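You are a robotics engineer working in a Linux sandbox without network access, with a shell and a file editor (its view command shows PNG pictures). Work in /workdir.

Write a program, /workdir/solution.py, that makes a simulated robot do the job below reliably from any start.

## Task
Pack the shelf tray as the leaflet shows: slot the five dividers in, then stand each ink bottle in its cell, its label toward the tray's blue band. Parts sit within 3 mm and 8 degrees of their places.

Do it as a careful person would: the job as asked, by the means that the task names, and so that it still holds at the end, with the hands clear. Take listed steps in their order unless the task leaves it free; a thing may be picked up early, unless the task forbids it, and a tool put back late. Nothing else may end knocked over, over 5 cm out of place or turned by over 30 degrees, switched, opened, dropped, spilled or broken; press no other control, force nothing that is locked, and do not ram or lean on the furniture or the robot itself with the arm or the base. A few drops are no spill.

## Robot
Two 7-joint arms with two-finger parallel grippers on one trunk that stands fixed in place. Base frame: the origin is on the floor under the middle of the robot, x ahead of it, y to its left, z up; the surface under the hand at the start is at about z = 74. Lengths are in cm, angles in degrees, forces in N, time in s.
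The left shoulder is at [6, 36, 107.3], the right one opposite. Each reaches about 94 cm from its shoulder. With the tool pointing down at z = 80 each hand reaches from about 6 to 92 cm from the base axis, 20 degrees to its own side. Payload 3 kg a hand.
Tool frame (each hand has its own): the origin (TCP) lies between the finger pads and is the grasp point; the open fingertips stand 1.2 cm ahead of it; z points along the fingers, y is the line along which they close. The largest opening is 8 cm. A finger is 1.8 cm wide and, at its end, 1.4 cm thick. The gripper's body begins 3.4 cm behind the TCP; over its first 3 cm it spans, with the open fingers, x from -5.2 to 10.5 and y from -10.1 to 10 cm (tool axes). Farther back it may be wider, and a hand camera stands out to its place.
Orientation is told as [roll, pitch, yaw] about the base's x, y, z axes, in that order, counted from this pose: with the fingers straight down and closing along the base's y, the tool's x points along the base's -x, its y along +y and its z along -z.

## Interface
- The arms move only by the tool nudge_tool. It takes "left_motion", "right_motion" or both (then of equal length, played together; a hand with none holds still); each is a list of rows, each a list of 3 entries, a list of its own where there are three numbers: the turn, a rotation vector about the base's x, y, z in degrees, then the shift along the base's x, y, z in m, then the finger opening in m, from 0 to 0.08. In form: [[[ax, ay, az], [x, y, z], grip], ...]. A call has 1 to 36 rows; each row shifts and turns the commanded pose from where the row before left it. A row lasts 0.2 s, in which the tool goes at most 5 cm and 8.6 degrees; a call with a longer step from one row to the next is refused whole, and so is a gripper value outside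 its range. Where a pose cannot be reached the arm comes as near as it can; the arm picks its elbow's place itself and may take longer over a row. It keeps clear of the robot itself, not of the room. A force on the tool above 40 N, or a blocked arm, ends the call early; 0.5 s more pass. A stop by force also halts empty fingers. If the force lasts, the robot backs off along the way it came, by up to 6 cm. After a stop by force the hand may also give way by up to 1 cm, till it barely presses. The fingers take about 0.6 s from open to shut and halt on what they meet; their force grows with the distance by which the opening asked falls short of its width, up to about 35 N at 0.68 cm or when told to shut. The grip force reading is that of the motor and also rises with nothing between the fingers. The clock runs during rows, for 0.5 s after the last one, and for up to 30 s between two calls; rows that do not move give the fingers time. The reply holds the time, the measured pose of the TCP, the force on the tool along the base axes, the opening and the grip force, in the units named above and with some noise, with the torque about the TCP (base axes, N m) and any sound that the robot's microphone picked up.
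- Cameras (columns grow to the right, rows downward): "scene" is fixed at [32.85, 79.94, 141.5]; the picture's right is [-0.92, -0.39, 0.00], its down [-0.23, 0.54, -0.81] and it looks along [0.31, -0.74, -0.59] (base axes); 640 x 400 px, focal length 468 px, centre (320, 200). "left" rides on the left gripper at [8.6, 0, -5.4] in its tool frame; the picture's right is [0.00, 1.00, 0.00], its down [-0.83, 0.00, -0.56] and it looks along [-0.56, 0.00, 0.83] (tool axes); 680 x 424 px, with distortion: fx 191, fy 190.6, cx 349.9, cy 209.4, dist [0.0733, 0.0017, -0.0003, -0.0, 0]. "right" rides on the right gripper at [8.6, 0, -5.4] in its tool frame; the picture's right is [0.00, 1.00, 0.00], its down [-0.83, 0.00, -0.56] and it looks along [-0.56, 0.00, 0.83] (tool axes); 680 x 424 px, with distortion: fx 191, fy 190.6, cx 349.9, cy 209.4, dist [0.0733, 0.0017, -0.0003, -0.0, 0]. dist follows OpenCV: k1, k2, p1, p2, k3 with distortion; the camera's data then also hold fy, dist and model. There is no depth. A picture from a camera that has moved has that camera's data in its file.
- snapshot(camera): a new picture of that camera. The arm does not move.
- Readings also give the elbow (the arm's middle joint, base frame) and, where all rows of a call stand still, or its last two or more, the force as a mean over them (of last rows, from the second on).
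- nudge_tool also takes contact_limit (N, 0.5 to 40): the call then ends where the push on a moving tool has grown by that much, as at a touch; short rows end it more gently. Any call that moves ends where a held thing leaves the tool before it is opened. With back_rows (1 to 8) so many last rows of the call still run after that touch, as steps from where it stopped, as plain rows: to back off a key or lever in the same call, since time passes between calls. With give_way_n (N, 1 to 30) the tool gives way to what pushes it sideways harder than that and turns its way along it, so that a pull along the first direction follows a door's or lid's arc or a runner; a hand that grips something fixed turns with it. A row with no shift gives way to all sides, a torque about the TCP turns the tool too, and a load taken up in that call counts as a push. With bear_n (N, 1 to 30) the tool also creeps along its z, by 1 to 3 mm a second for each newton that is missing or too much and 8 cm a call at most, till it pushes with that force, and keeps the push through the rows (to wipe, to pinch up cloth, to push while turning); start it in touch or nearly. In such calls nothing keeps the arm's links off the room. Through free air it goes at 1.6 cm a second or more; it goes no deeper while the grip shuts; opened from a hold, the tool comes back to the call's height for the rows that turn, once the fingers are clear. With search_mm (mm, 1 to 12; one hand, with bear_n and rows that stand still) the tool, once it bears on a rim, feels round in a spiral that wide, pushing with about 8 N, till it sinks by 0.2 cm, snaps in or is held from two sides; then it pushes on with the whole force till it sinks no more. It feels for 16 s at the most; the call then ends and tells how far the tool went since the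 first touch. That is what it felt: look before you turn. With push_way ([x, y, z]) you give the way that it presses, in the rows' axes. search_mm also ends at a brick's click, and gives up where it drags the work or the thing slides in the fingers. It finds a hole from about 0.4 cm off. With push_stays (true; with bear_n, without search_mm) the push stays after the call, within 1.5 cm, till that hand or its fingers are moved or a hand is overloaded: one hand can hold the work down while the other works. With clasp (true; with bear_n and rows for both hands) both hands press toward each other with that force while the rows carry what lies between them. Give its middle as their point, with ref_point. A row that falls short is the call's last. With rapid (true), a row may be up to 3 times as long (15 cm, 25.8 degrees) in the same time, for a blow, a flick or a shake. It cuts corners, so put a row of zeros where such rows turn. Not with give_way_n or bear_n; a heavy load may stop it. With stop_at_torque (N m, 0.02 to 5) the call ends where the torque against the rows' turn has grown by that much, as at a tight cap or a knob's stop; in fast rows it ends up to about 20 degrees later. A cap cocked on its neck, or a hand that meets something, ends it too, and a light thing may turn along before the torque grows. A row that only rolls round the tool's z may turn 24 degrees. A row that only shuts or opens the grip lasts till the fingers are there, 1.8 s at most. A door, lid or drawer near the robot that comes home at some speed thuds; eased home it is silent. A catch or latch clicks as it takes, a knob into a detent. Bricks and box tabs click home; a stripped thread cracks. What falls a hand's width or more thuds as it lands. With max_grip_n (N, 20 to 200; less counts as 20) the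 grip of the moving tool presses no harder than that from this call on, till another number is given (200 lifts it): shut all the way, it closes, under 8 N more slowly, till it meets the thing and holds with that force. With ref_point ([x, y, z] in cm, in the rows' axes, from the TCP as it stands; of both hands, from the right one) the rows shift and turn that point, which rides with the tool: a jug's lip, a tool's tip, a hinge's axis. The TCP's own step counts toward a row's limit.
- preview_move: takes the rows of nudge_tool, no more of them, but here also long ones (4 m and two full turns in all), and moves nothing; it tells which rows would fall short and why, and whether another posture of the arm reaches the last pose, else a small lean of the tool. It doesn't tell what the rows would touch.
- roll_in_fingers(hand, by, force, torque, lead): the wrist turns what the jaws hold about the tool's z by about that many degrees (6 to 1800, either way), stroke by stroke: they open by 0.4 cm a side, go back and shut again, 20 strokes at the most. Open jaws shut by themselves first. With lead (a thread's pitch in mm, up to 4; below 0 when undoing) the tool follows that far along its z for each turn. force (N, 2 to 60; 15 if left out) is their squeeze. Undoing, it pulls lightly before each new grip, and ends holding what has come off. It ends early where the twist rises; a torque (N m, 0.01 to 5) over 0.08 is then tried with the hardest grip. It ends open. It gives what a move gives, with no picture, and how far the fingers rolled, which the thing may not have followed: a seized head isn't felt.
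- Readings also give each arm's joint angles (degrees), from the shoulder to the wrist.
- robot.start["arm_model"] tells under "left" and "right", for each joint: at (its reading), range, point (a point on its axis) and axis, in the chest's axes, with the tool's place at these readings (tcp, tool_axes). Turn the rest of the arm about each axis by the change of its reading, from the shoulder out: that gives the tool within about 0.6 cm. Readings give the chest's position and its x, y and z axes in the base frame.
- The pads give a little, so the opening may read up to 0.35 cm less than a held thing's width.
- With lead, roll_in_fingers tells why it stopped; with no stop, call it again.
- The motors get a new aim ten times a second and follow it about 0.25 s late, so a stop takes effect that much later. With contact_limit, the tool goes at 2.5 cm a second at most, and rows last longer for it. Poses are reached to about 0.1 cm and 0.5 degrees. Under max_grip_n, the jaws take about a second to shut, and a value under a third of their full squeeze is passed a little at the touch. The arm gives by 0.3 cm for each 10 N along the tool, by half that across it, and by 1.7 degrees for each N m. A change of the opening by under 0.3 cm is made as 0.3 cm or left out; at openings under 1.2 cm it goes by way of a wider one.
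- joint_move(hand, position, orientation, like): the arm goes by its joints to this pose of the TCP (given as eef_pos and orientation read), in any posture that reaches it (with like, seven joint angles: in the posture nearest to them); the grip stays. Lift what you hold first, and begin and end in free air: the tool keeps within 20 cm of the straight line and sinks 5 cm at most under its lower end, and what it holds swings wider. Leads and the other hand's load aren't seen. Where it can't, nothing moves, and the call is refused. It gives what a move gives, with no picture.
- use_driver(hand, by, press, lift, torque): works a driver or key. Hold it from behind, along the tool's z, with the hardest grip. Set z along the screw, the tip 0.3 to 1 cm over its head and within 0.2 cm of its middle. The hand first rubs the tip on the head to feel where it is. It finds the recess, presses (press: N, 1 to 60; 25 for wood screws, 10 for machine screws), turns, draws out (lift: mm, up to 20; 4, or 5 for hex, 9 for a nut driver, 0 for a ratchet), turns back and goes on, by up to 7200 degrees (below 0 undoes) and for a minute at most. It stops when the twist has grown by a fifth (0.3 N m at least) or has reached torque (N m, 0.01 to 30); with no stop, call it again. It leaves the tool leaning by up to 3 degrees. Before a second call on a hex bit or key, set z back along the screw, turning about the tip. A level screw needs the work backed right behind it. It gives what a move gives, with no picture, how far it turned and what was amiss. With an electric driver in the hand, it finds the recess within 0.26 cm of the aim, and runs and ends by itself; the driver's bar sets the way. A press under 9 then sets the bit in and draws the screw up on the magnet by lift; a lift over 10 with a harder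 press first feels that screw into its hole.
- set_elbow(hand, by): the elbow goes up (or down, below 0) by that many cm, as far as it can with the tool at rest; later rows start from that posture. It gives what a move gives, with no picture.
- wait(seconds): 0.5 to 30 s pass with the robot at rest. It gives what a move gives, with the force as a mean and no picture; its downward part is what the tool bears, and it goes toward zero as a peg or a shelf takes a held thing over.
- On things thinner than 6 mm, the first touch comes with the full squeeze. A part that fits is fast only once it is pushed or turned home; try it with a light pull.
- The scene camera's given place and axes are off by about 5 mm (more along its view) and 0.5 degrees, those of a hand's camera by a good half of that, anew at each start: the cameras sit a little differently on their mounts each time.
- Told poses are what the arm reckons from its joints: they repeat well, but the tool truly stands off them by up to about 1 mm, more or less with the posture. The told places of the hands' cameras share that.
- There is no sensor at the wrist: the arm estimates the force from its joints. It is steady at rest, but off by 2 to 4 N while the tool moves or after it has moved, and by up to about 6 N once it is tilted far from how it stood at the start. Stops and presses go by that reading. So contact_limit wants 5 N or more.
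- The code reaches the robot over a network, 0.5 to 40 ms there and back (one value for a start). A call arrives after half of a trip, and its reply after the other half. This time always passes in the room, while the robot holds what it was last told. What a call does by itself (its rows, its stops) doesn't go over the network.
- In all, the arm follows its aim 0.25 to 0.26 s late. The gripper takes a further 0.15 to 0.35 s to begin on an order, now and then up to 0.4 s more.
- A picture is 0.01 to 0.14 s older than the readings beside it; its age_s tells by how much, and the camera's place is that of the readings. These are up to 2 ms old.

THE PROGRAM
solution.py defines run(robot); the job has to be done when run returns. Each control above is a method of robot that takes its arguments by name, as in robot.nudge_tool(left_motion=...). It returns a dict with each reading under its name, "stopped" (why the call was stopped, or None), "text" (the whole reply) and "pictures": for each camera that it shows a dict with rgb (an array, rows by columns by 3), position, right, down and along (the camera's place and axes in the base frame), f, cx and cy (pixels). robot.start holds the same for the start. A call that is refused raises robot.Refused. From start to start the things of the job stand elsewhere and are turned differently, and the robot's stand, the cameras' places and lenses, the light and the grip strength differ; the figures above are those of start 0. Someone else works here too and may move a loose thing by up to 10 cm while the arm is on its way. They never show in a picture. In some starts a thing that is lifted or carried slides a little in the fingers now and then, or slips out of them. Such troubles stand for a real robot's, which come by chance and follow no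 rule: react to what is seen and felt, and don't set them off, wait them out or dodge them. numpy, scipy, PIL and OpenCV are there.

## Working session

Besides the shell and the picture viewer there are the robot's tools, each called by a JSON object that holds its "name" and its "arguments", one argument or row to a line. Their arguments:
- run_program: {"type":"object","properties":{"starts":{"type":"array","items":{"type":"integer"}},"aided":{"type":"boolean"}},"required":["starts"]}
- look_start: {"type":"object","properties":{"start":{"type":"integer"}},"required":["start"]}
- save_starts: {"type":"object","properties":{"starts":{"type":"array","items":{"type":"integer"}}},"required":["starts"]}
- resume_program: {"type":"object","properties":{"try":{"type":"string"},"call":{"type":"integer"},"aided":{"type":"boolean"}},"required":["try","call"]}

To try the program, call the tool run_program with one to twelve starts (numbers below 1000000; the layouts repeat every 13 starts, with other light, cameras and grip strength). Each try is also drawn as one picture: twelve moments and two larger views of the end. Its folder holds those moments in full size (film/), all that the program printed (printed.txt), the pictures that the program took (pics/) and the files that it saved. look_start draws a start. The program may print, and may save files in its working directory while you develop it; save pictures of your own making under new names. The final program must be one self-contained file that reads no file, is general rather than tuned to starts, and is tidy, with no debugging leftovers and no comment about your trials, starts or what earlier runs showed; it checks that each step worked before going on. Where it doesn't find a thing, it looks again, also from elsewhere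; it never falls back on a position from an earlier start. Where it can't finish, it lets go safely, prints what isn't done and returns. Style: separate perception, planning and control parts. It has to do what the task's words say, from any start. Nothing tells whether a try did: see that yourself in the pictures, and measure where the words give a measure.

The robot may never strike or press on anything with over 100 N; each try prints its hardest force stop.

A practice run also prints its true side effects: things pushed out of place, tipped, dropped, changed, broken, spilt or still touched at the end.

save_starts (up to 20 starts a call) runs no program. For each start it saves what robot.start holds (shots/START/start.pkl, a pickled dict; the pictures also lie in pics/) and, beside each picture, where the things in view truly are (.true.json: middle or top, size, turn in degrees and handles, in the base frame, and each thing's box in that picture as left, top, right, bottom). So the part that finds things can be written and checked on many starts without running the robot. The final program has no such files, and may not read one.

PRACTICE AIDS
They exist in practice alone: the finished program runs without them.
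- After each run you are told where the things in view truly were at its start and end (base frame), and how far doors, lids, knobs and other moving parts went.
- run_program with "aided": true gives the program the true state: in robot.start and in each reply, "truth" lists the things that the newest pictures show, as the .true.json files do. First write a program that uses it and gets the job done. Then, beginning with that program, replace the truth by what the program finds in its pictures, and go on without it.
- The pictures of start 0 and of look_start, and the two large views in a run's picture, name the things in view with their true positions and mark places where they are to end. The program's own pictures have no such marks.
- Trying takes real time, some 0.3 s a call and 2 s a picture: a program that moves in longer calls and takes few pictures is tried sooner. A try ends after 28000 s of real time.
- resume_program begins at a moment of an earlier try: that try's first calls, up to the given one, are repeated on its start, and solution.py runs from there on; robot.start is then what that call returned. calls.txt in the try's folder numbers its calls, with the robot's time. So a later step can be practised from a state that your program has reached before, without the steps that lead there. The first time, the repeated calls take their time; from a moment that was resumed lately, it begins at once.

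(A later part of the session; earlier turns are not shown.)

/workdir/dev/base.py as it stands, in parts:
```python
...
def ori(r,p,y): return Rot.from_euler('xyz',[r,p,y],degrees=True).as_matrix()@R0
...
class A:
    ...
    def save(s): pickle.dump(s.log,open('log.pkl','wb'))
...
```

View /workdir/v/t.png

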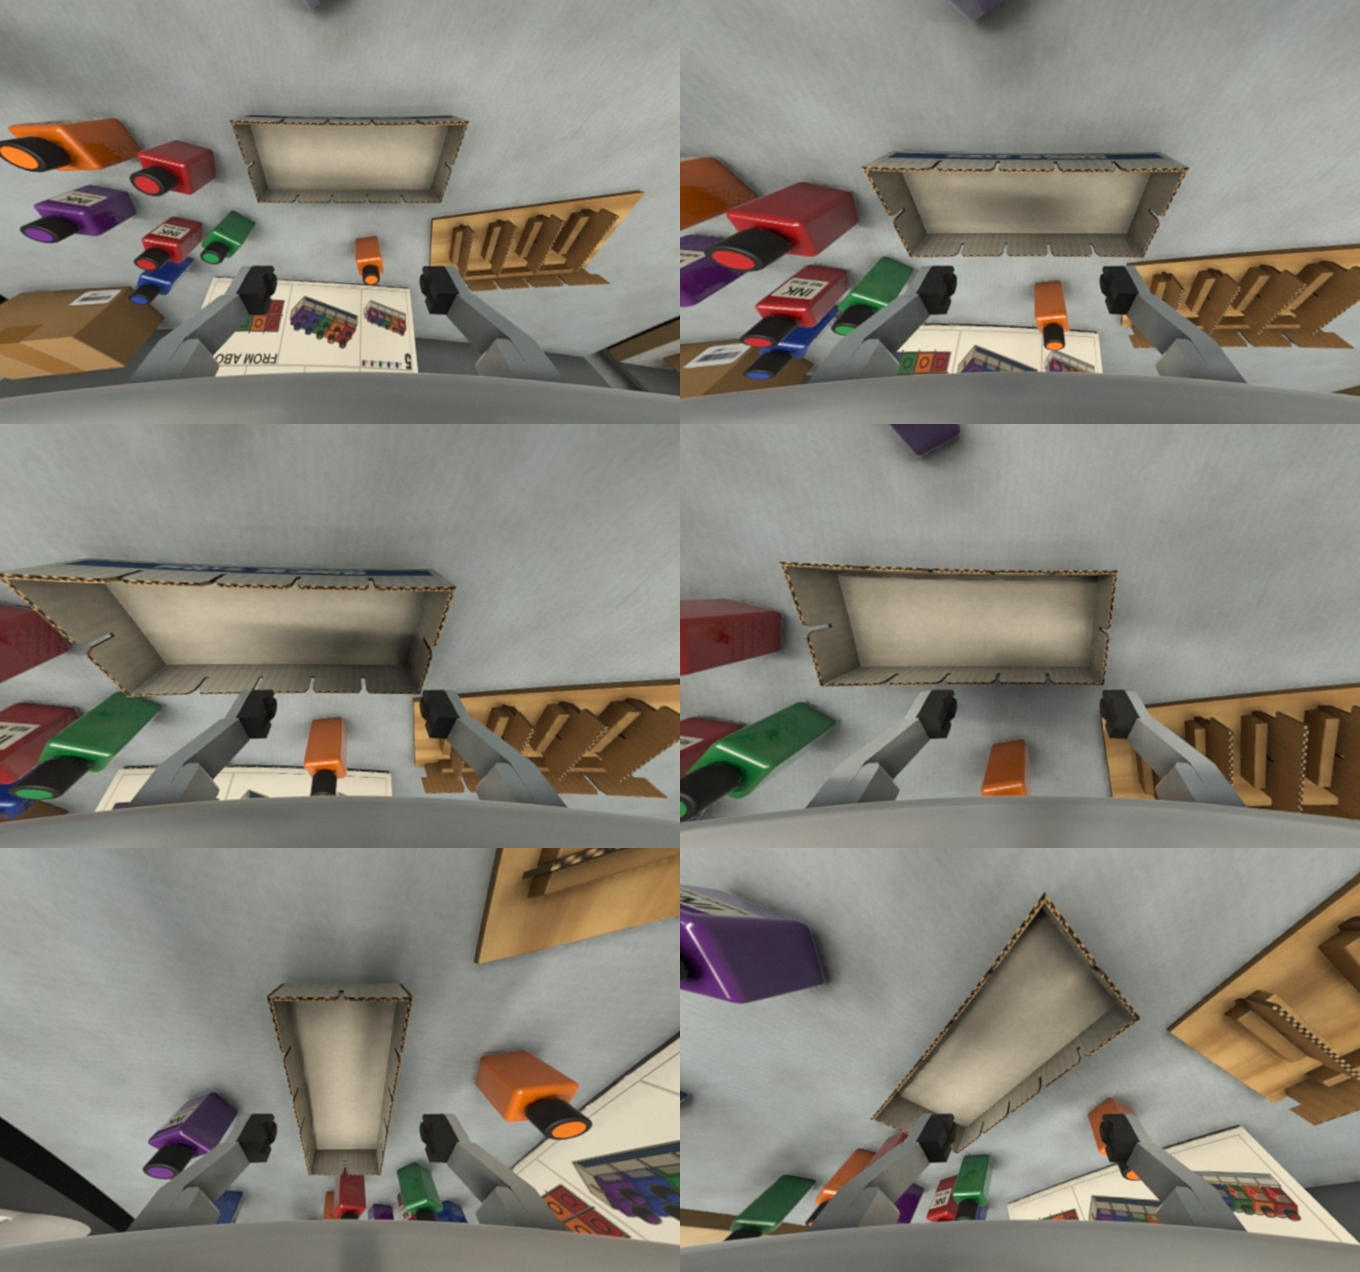

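View /workdir/v/r.png

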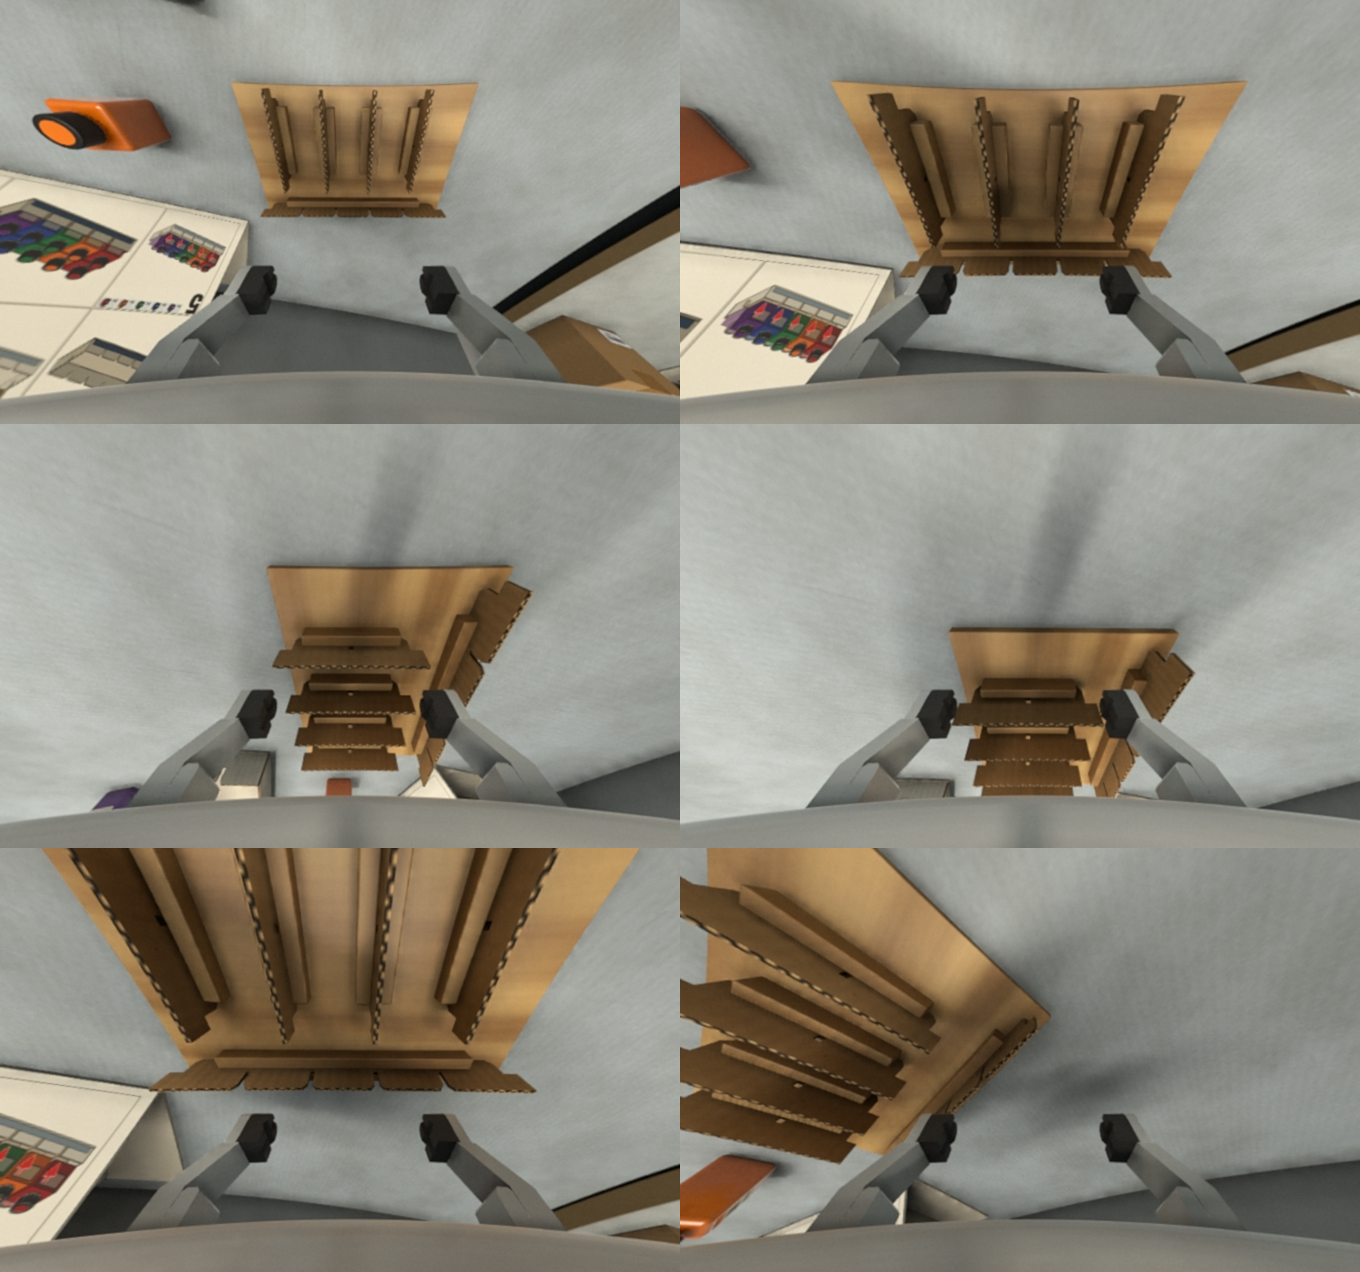

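View /workdir/v/b.png

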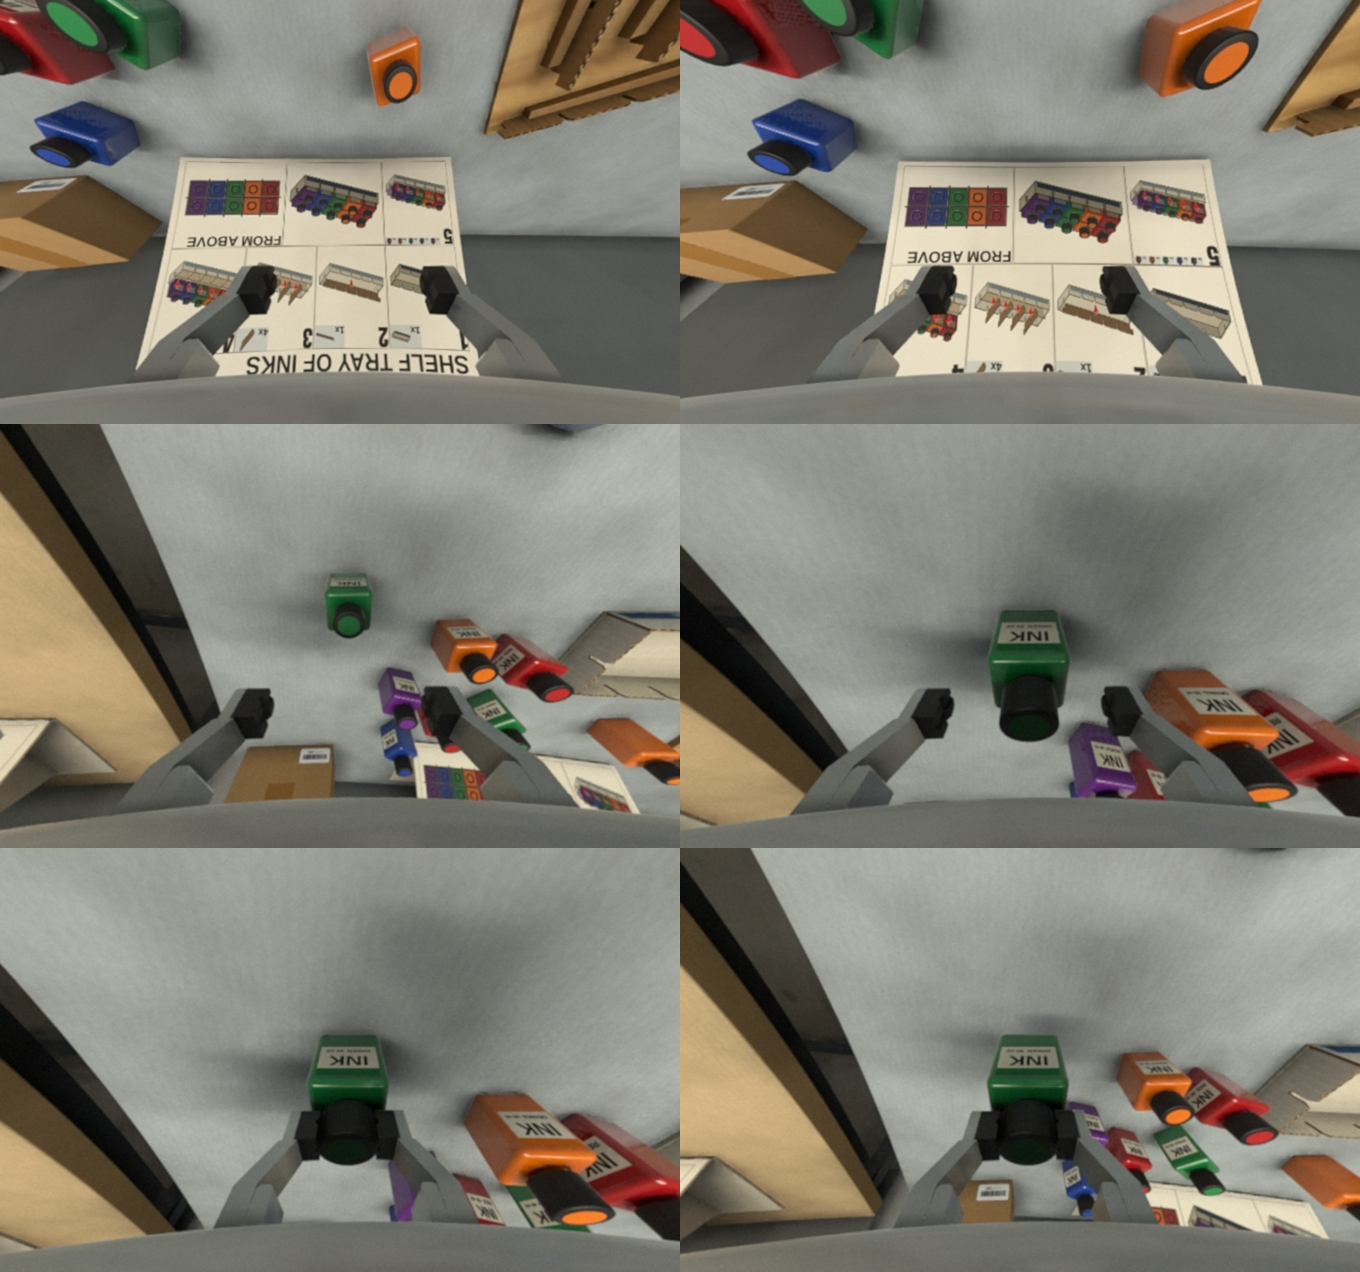

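```bash
cd /workdir; cat > dev/geo.py <<'E'
import numpy as np, cv2, pickle
from scipy.spatial.transform import Rotation as Rot
from PIL import Image
def load(run):
    L=pickle.load(open(f'/workdir/runs/{run}/log.pkl','rb'))
    return {t:list(r['pictures'].values())[0] for t,r in L if r.get('pictures')}
class Cam:
    def __init__(s,p,corr=np.zeros(6)):
        s.p=p; R=np.array([p['right'],p['down'],p['along']]).T
        u,_,v=np.linalg.svd(R); R=u@v
        s.c=np.array(p['position'])+R@corr[:3]; s.R=R@Rot.from_rotvec(corr[3:],degrees=True).as_matrix()
        s.k=p.get('dist',np.zeros(5)); s.fx=p['f']; s.fy=p.get('fy',p['f'])
    def proj(s,P):
        q=(P-s.c)@s.R; z=np.maximum(q[...,2],1e-3); x=q[...,0]/z; y=q[...,1]/z; r=x*x+y*y; k=s.k
        g=1+k[0]*r+k[1]*r*r+k[4]*r**3
        return np.stack([s.fx*(x*g+2*k[2]*x*y+k[3]*(r+2*x*x))+s.p['cx'], s.fy*(y*g+k[2]*(r+2*y*y)+2*k[3]*x*y)+s.p['cy']],-1)
def rect(cam,o,a,b,ra,rb,res):
    A,B=np.meshgrid(np.arange(ra[0],ra[1],res),np.arange(rb[1],rb[0],-res))
    P=np.array(o)+A[...,None]*np.array(a)+B[...,None]*np.array(b)
    uv=cam.proj(P).astype(np.float32)
    im=cv2.remap(cam.p['rgb'],uv[...,0],uv[...,1],cv2.INTER_CUBIC)
    im=np.clip(im*1.3,0,255).astype(np.uint8)
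    for x in range(int(np.ceil(ra[0])),int(ra[1])+1):
        for y in range(int(np.ceil(rb[0])),int(rb[1])+1):
            cv2.circle(im,(int(round((x-ra[0])/res)),int(round((rb[1]-y)/res))),2 if x%5==0 and y%5==0 else 1,(0,255,255) if x and y else (255,0,255),-1)
    return im
def ax(yaw): 
    y=np.radians(yaw); return np.array([np.cos(y),np.sin(y),0]),np.array([-np.sin(y),np.cos(y),0])
def stack(ims,name):
    w=max(i.shape[1] for i in ims)
    Image.fromarray(np.vstack([np.pad(i,((0,4),(0,w-i.shape[1]),(0,0))) for i in ims])).save(f'/workdir/v/{name}.png')
E
cat > dev/g1.py <<'E'
from geo import *
P=load('004_start0')
ex,ey=ax(-83); o=np.array([59.3,4.1,74]); ez=np.array([0,0,1.])
ims=[rect(Cam(P['tray2']),o+4*ez,ex,ey,(-14,14),(-6,6),0.02),
 rect(Cam(P['tray3']),o+5*ey,ex,ez,(-14,14),(-1,5),0.02)]
ex,ey=ax(-72); o=np.array([78.9,36.9,74.8])
ims.append(rect(Cam(P['rack5']),o,ex,ez,(-14,14),(-1,5),0.02))
ex,ey=ax(18); o=np.array([67.6,41.2,74.8])
ims.append(rect(Cam(P['rack4']),o,ex,ez,(-7,7),(-1,4.5),0.02))
stack(ims,'a')
E
cd dev; python3 g1.py
```

```text
(no output)
```

View /workdir/v/a.png

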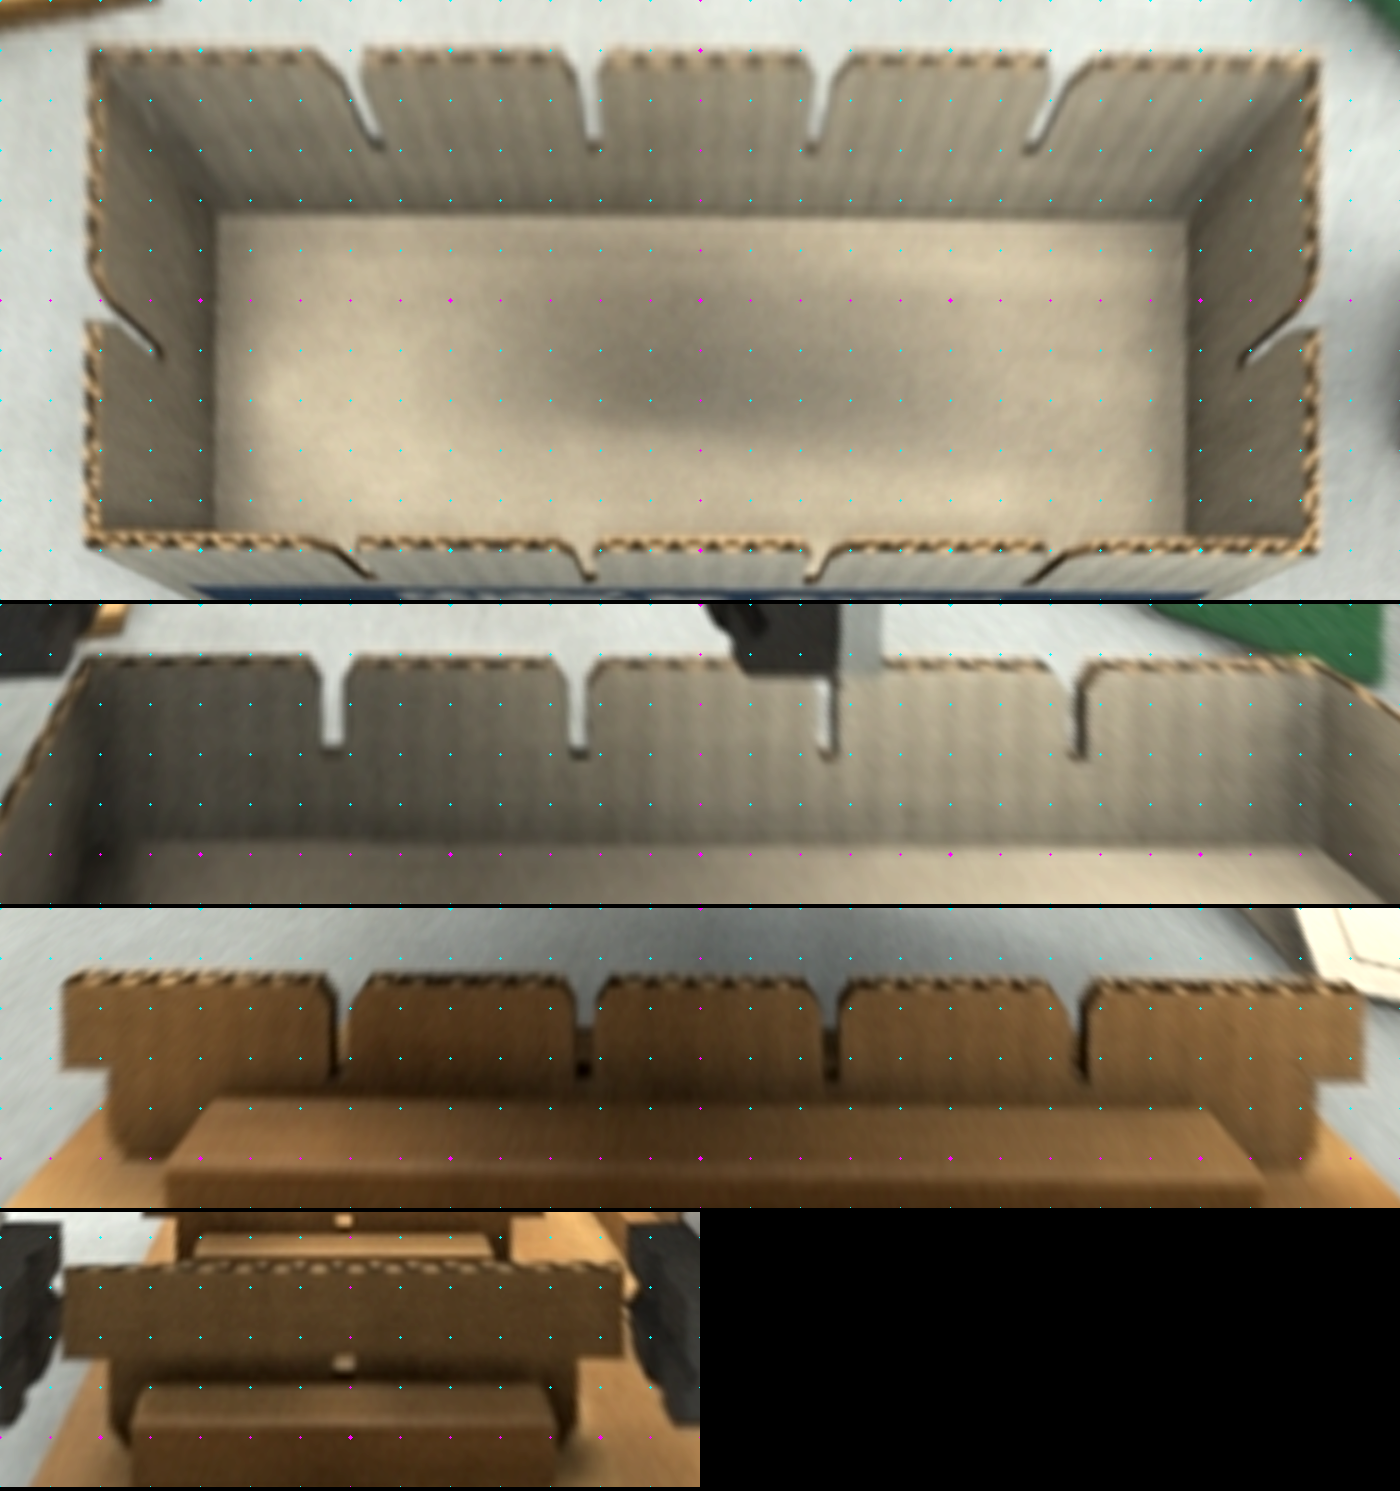

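```bash
cd /workdir/dev; cat > g2.py <<'E'
from geo import *
ims=[]
for i in range(13):
    d=pickle.load(open(f'../shots/{i}/start.pkl','rb'))
    im=rect(Cam(d['pictures']['scene']),[0,0,74],[0,-1,0],[1,0,0],(-70,70),(25,135),0.4) if 0 else None
    A,B=np.meshgrid(np.arange(70,-75,-0.4),np.arange(135,25,-0.4))
    P=np.stack([B,A,74+0*A],-1); c=Cam(d['pictures']['scene']); uv=c.proj(P).astype(np.float32)
    im=cv2.remap(c.p['rgb'],uv[...,0],uv[...,1],cv2.INTER_LINEAR)
    for x in range(30,135,10):
        for y in range(-70,71,10):
            cv2.circle(im,(int((70-y)/.4),int((135-x)/.4)),2 if x==100 or y==0 else 1,(255,0,255),-1)
    cv2.putText(im,str(i),(5,20),0,.7,(255,255,0),2)
    ims.append(im)
ims+=[ims[0]*0]*3
Image.fromarray(np.vstack([np.hstack(ims[k:k+4]) for k in range(0,16,4)])).save('../v/a.png')
E
python3 g2.py
```

```text
(no output)
```

View /workdir/v/a.png

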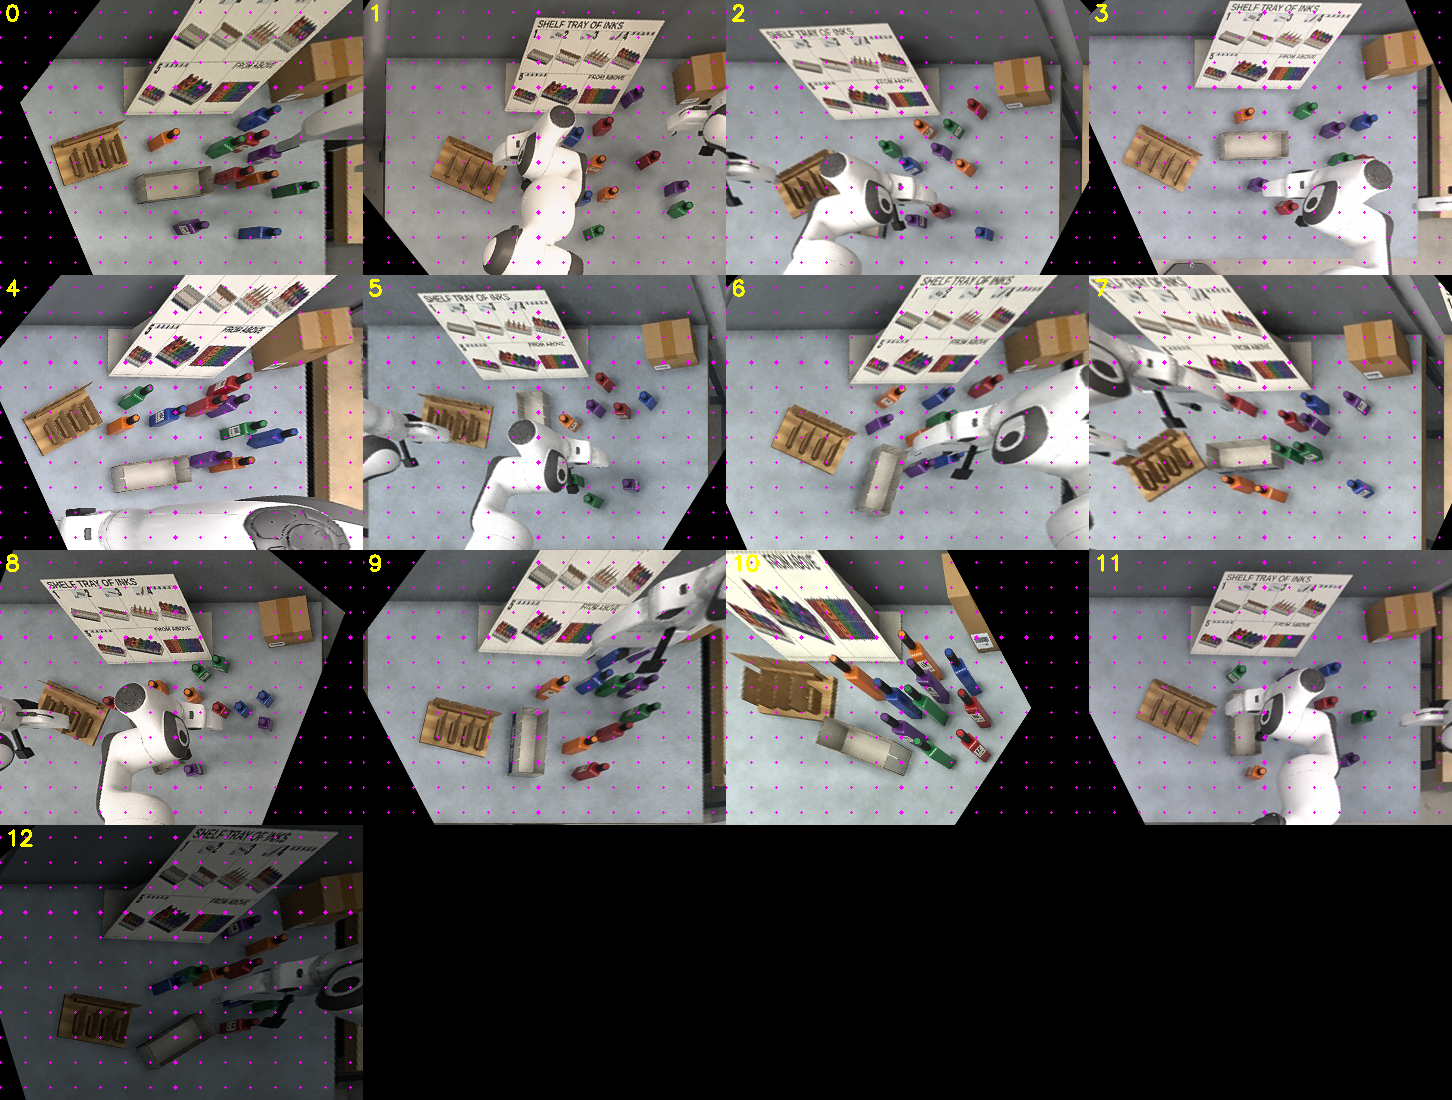

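```bash
cd /workdir; python3 -c "
from PIL import Image
W=Image.new('RGB',(1360,424*3))
for j,(i,c) in enumerate([(12,'left'),(12,'right'),(1,'right'),(3,'right'),(9,'left'),(11,'right')]):
    W.paste(Image.open(f'shots/{i}/pics/000_{c}.png'),((j%2)*680,(j//2)*424))
W.save('v/a.png')
"
cd dev; python3 -c "
from geo import *
from base import *
for i in range(13):
    d=pickle.load(open(f'../shots/{i}/start.pkl','rb'))
    for h in ['left','right']:
        p=d['pictures'][h]; m=d['arm_model'][h]; R=np.array(m['tool_axes']).T; t=np.array(d[h+'_eef_pos'])
        print(i,h,np.round((p['position']-t)@R,2),np.round(np.array(p['along'])@R,4),np.round(np.array(p['right'])@R,4),p['f'],p['fy'],p['cx'],p['cy'],p['dist'][:2],np.median(p['rgb'][:250].reshape(-1,3),0),np.median(p['rgb'][400:,250:450].reshape(-1,3),0))
"
```

```text
0 left [ 8.56  0.02 -5.33] [-0.5613  0.0018  0.8276] [-3.0e-04  1.0e+00 -2.4e-03] 191.0 190.6 349.9 209.4 [0.0733 0.0017] [165. 166. 159.] [97. 98. 92.]
0 right [ 8.64 -0.01 -5.44] [-0.5613  0.0018  0.8278] [-1.0e-04  1.0e+00 -2.2e-03] 191.0 190.6 349.9 209.4 [0.0733 0.0017] [155. 156. 143.] [108. 110. 102.]
1 left [ 8.61 -0.06 -5.36] [-5.615e-01 -4.000e-04  8.276e-01] [-3.e-04  1.e+00  3.e-04] 191.0 190.6 349.9 209.4 [0.0733 0.0017] [180. 176. 169.] [155. 150. 142.]
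1 right [ 8.68  0.01 -5.42] [-5.617e-01 -4.000e-04  8.273e-01] [-3.e-04  1.e+00  3.e-04] 191.0 190.6 349.9 209.4 [0.0733 0.0017] [170. 167. 159.] [151. 147. 140.]
2 left [ 8.6  0.  -5.3] [-0.5623 -0.      0.8269] [2.e-04 1.e+00 2.e-04] 191.0 190.6 349.9 209.4 [0.0733 0.0017] [154. 160. 165.] [133. 137. 138.]
2 right [ 8.6   0.   -5.42] [-5.620e-01  1.000e-04  8.271e-01] [4.e-04 1.e+00 2.e-04] 191.0 190.6 349.9 209.4 [0.0733 0.0017] [141. 147. 150.] [114. 118. 118.]
3 left [ 8.64  0.03 -5.33] [-5.614e-01 -4.000e-04  8.275e-01] [-7.e-04  1.e+00  1.e-04] 191.0 190.6 349.9 209.4 [0.0733 0.0017] [179. 176. 174.] [158. 152. 145.]
3 right [ 8.62 -0.   -5.4 ] [-5.613e-01 -2.000e-04  8.276e-01] [-3.e-04  1.e+00  1.e-04] 191.0 190.6 349.9 209.4 [0.0733 0.0017] [154. 153. 150.] [137. 132. 127.]
4 left [ 8.6   0.06 -5.36] [-5.612e-01  1.000e-04  8.277e-01] [-1.e-04  1.e+00 -4.e-04] 191.0 190.6 349.9 209.4 [0.0733 0.0017] [183. 197. 206.] [143. 149. 153.]
4 right [ 8.61  0.01 -5.4 ] [-5.613e-01  1.000e-04  8.276e-01] [-2.e-04  1.e+00 -3.e-04] 191.0 190.6 349.9 209.4 [0.0733 0.0017] [166. 170. 178.] [137. 141. 144.]
5 left [ 8.66 -0.   -5.33] [-5.623e-01  6.000e-04  8.270e-01] [ 1.e-04  1.e+00 -7.e-04] 191.0 190.6 349.9 209.4 [0.0733 0.0017] [170. 184. 195.] [163. 173. 178.]
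5 right [ 8.62 -0.02 -5.42] [-5.624e-01  7.000e-04  8.269e-01] [ 2.e-04  1.e+00 -7.e-04] 191.0 190.6 349.9 209.4 [0.0733 0.0017] [190. 192. 189.] [171. 170. 165.]
6 left [ 8.59 -0.01 -5.36] [-5.633e-01  1.000e-04  8.262e-01] [-2.e-04  1.e+00 -3.e-04] 191.0 190.6 349.9 209.4 [0.0733 0.0017] [145. 147. 151.] [126. 124. 125.]
6 right [ 8.61 -0.02 -5.43] [-5.629e-01  1.000e-04  8.266e-01] [-2.e-04  1.e+00 -2.e-04] 191.0 190.6 349.9 209.4 [0.0733 0.0017] [166. 173. 178.] [127. 130. 132.]
7 left [ 8.59  0.01 -5.36] [-5.623e-01 -5.000e-04  8.269e-01] [-1.1e-03  1.0e+00 -2.0e-04] 191.0 190.6 349.9 209.4 [0.0733 0.0017] [167. 170. 172.] [133. 136. 138.]
7 right [ 8.62 -0.01 -5.43] [-5.623e-01 -6.000e-04  8.270e-01] [-1.1e-03  1.0e+00 -1.0e-04] 191.0 190.6 349.9 209.4 [0.0733 0.0017] [160. 162. 156.] [141. 143. 142.]
8 left [ 8.57 -0.   -5.34] [-0.5617 -0.0015  0.8273] [-5.0e-04  1.0e+00  1.6e-03] 191.0 190.6 349.9 209.4 [0.0733 0.0017] [150. 151. 146.] [142. 142. 133.]
8 right [ 8.62 -0.01 -5.4 ] [-0.5618 -0.0019  0.8272] [-7.0e-04  1.0e+00  1.8e-03] 191.0 190.6 349.9 209.4 [0.0733 0.0017] [133. 139. 136.] [121.5 125.  122. ]
9 left [ 8.59  0.03 -5.37] [-5.624e-01  6.000e-04  8.268e-01] [ 1.e-04  1.e+00 -6.e-04] 191.0 190.6 349.9 209.4 [0.0733 0.0017] [163. 171. 177.] [145. 151. 155.]
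9 right [ 8.61 -0.   -5.39] [-5.625e-01  5.000e-04  8.269e-01] [ 0.e+00  1.e+00 -5.e-04] 191.0 190.6 349.9 209.4 [0.0733 0.0017] [145. 155. 158.] [129. 136. 137.]
10 left [ 8.61  0.06 -5.37] [-5.630e-01  1.000e-04  8.264e-01] [-2.e-04  1.e+00 -1.e-04] 191.0 190.6 349.9 209.4 [0.0733 0.0017] [170. 180. 182.] [146. 153. 154.]
10 right [ 8.61  0.   -5.38] [-5.631e-01 -1.000e-04  8.264e-01] [-3.e-04  1.e+00 -1.e-04] 191.0 190.6 349.9 209.4 [0.0733 0.0017] [157. 158. 137.] [139. 140. 134.]
11 left [ 8.6   0.06 -5.33] [-5.616e-01  3.000e-04  8.274e-01] [-0.0014  1.     -0.0013] 191.0 190.6 349.9 209.4 [0.0733 0.0017] [156. 161. 171.] [139. 140. 146.]
11 right [ 8.64  0.02 -5.39] [-5.616e-01  3.000e-04  8.275e-01] [-0.0012  1.     -0.0012] 191.0 190.6 349.9 209.4 [0.0733 0.0017] [176. 185. 182.] [148. 152. 156.]
12 left [ 8.67 -0.02 -5.35] [-0.5622  0.0009  0.827 ] [ 1.5e-03  1.0e+00 -1.0e-04] 191.0 190.6 349.9 209.4 [0.0733 0.0017] [136. 144. 145.] [117. 125. 126.]
12 right [ 8.63 -0.01 -5.42] [-0.5624  0.0012  0.8268] [ 1.2e-03  1.0e+00 -6.0e-04] 191.0 190.6 349.9 209.4 [0.0733 0.0017] [147. 151. 146.] [118. 120. 121.]
```

View /workdir/v/a.png

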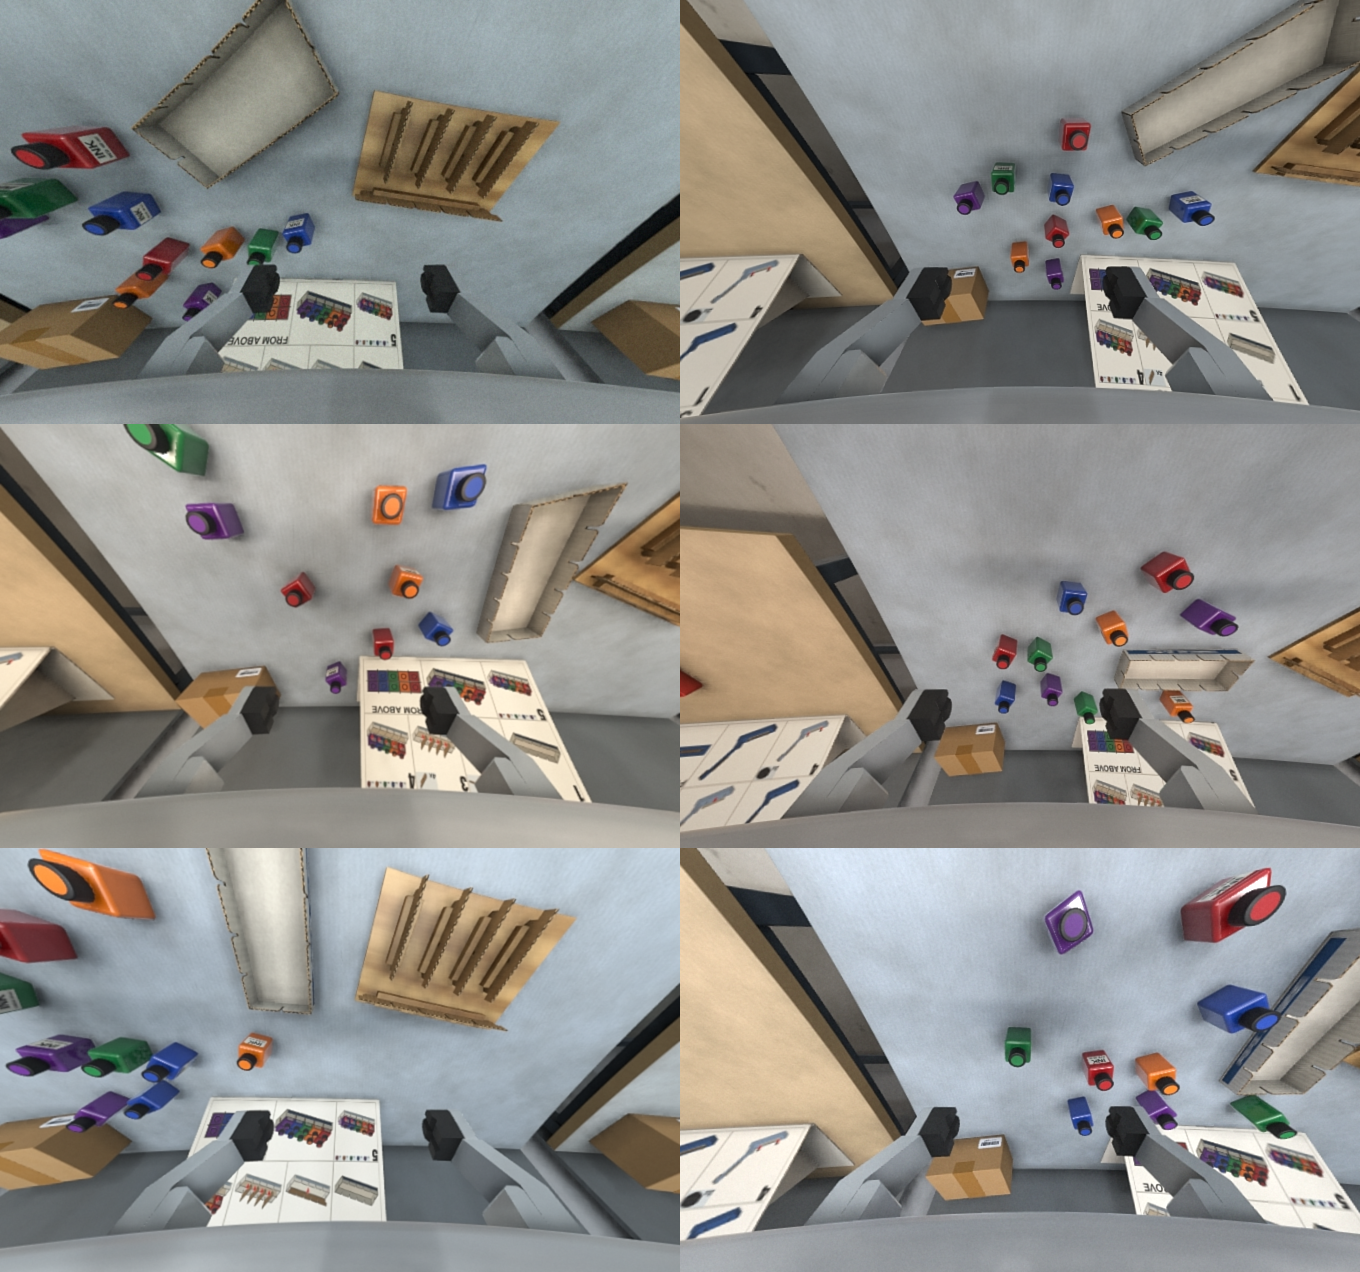

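```bash
cd /workdir/dev; df -h /workdir | tail -1; cat > reach.py <<'E'
from base import *
import json
def truth(i):
    seen={}
    for c in ['scene','left','right']:
        for t in json.load(open(f'../shots/{i}/pics/000_{c}.true.json'))['things']:
            seen[(t['name'],tuple(t['centre']))]=t
    return list(seen.values())
def reach(h,p,R):
    S=np.array([6,36 if h=='left' else -36,107.3]); z=R[:,2]
    d=np.array(p)-20.7*z-S; a=d@z; r=np.linalg.norm(d-a*z)
    return np.hypot(r-8.8,a)
if __name__=='__main__':
  d=pickle.load(open('../shots/0/start.pkl','rb'))
  for i in range(13):
    d=pickle.load(open(f'../shots/{i}/start.pkl','rb')); m=d['arm_model']['left']; P=np.array(m['point'])
    T=truth(i); tr=T[0]; y=np.radians(tr['yaw']); ex=np.array([np.cos(y),np.sin(y),0]); ey=np.array([-ex[1],ex[0],0]); c=np.array(tr['centre']); c[2]=78
    V=ori(0,0,0)
    print(i,'links',np.round([np.linalg.norm(P[3]-P[0]),np.linalg.norm(P[4]-P[3])],1),'rack',[round(reach('left',np.array(t['centre'])+[0,0,1.8],V),1) for t in T if 'div' in t['name']],'tray div L',[round(min(reach('left',c+k*ex+s*ey,V) for s in(-2,2)),1) for k in(-7.5,-2.5,2.5,7.5)])
    print('     cells R',[round(reach('right',c+k*ex+s*ey+[0,0,3.5],V)) for s in(2.5,-2.5) for k in(-10,-5,0,5,10)],'bottles R/L',[(round(reach('right',np.array(t['centre'])+[0,0,3.3],V)),round(reach('left',np.array(t['centre'])+[0,0,3.3],V))) for t in T if 'bottle' in t['name'] and reach('right',np.array(t['centre'])+[0,0,3.3],V)>70])
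E
python3 reach.py | sed 's/np.float64//g'
```

```text
/dev/vda        252G  1.5G   80G   2% /
0 links [32.7 39.3] rack [(64.6), (53.6), (55.0), (56.9), (59.2)] tray div L [(48.1), (50.9), (54.0), (57.4)]
     cells R [66, 63, 60, 58, 56, 62, 59, 56, 54, 51] bottles R/L [(75, 66)]
1 links [32.7 39.3] rack [(59.0), (52.7), (50.7), (49.1), (48.1)] tray div L [(66.5), (62.3), (58.3), (54.3)]
     cells R [74, 69, 65, 60, 55, 76, 71, 67, 62, 58] bottles R/L [(79, 102)]
2 links [32.7 39.3] rack [(53.3), (41.8), (44.2), (46.9), (50.1)] tray div L [(38.2), (42.8), (47.5), (52.2)]
     cells R [54, 56, 59, 62, 65, 49, 52, 55, 58, 62] bottles R/L [(76, 100), (72, 81)]
3 links [32.7 39.3] rack [(63.4), (59.5), (56.3), (53.5), (51.0)] tray div L [(63.5), (65.4), (67.6), (70.0)]
     cells R [80, 77, 74, 72, 70, 75, 73, 70, 68, 66] bottles R/L [(84, 77), (77, 89)]
4 links [32.7 39.3] rack [(70.0), (58.8), (60.4), (62.5), (64.9)] tray div L [(49.5), (46.4), (43.6), (41.1)]
     cells R [54, 56, 59, 62, 66, 58, 60, 63, 66, 69] bottles R/L [(77, 88), (72, 77), (83, 60), (88, 71), (75, 68)]
5 links [32.7 39.3] rack [(70.0), (62.1), (61.0), (60.3), (60.1)] tray div L [(75.1), (70.8), (66.5), (62.3)]
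     cells R [78, 73, 68, 64, 59, 79, 75, 70, 66, 61] bottles R/L [(77, 98), (70, 104)]
6 links [32.7 39.3] rack [(58.8), (53.9), (51.2), (48.8), (46.9)] tray div L [(35.6), (40.4), (45.2), (50.0)]
     cells R [54, 55, 57, 60, 62, 49, 51, 53, 55, 58] bottles R/L [(71, 93), (79, 72), (71, 80), (72, 61)]
7 links [32.7 39.3] rack [(50.0), (38.5), (40.8), (43.4), (46.5)] tray div L [(49.2), (51.8), (54.6), (57.8)]
     cells R [68, 65, 62, 60, 58, 64, 61, 58, 55, 53] bottles R/L [(76, 72)]
8 links [32.7 39.3] rack [(63.8), (59.7), (56.6), (53.9), (51.5)] tray div L [(56.5), (53.3), (50.3), (47.6)]
     cells R [70, 65, 60, 55, 51, 71, 66, 61, 57, 52] bottles R/L [(81, 61), (77, 72), (76, 85), (77, 91)]
9 links [32.7 39.3] rack [(56.5), (49.0), (47.6), (46.7), (46.4)] tray div L [(57.3), (52.8), (48.3), (43.9)]
     cells R [63, 59, 56, 52, 49, 66, 63, 59, 56, 53] bottles R/L [(71, 73), (76, 97), (79, 106)]
10 links [32.7 39.3] rack [(68.1), (60.3), (59.1), (58.4), (58.0)] tray div L [(47.6), (46.2), (45.3), (44.8)]
     cells R [46, 51, 55, 60, 64, 49, 53, 58, 62, 66] bottles R/L [(73, 68), (72, 85)]
11 links [32.7 39.3] rack [(62.1), (56.9), (54.4), (52.1), (50.3)] tray div L [(49.4), (53.7), (58.2), (62.7)]
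     cells R [59, 63, 67, 71, 75, 56, 60, 64, 68, 73] bottles R/L [(83, 73), (72, 90), (73, 80)]
12 links [32.7 39.3] rack [(49.1), (41.4), (40.1), (39.5), (39.5)] tray div L [(51.7), (47.0), (42.3), (37.7)]
     cells R [45, 46, 47, 48, 49, 50, 51, 51, 53, 54] bottles R/L [(70, 93), (78, 93)]
```

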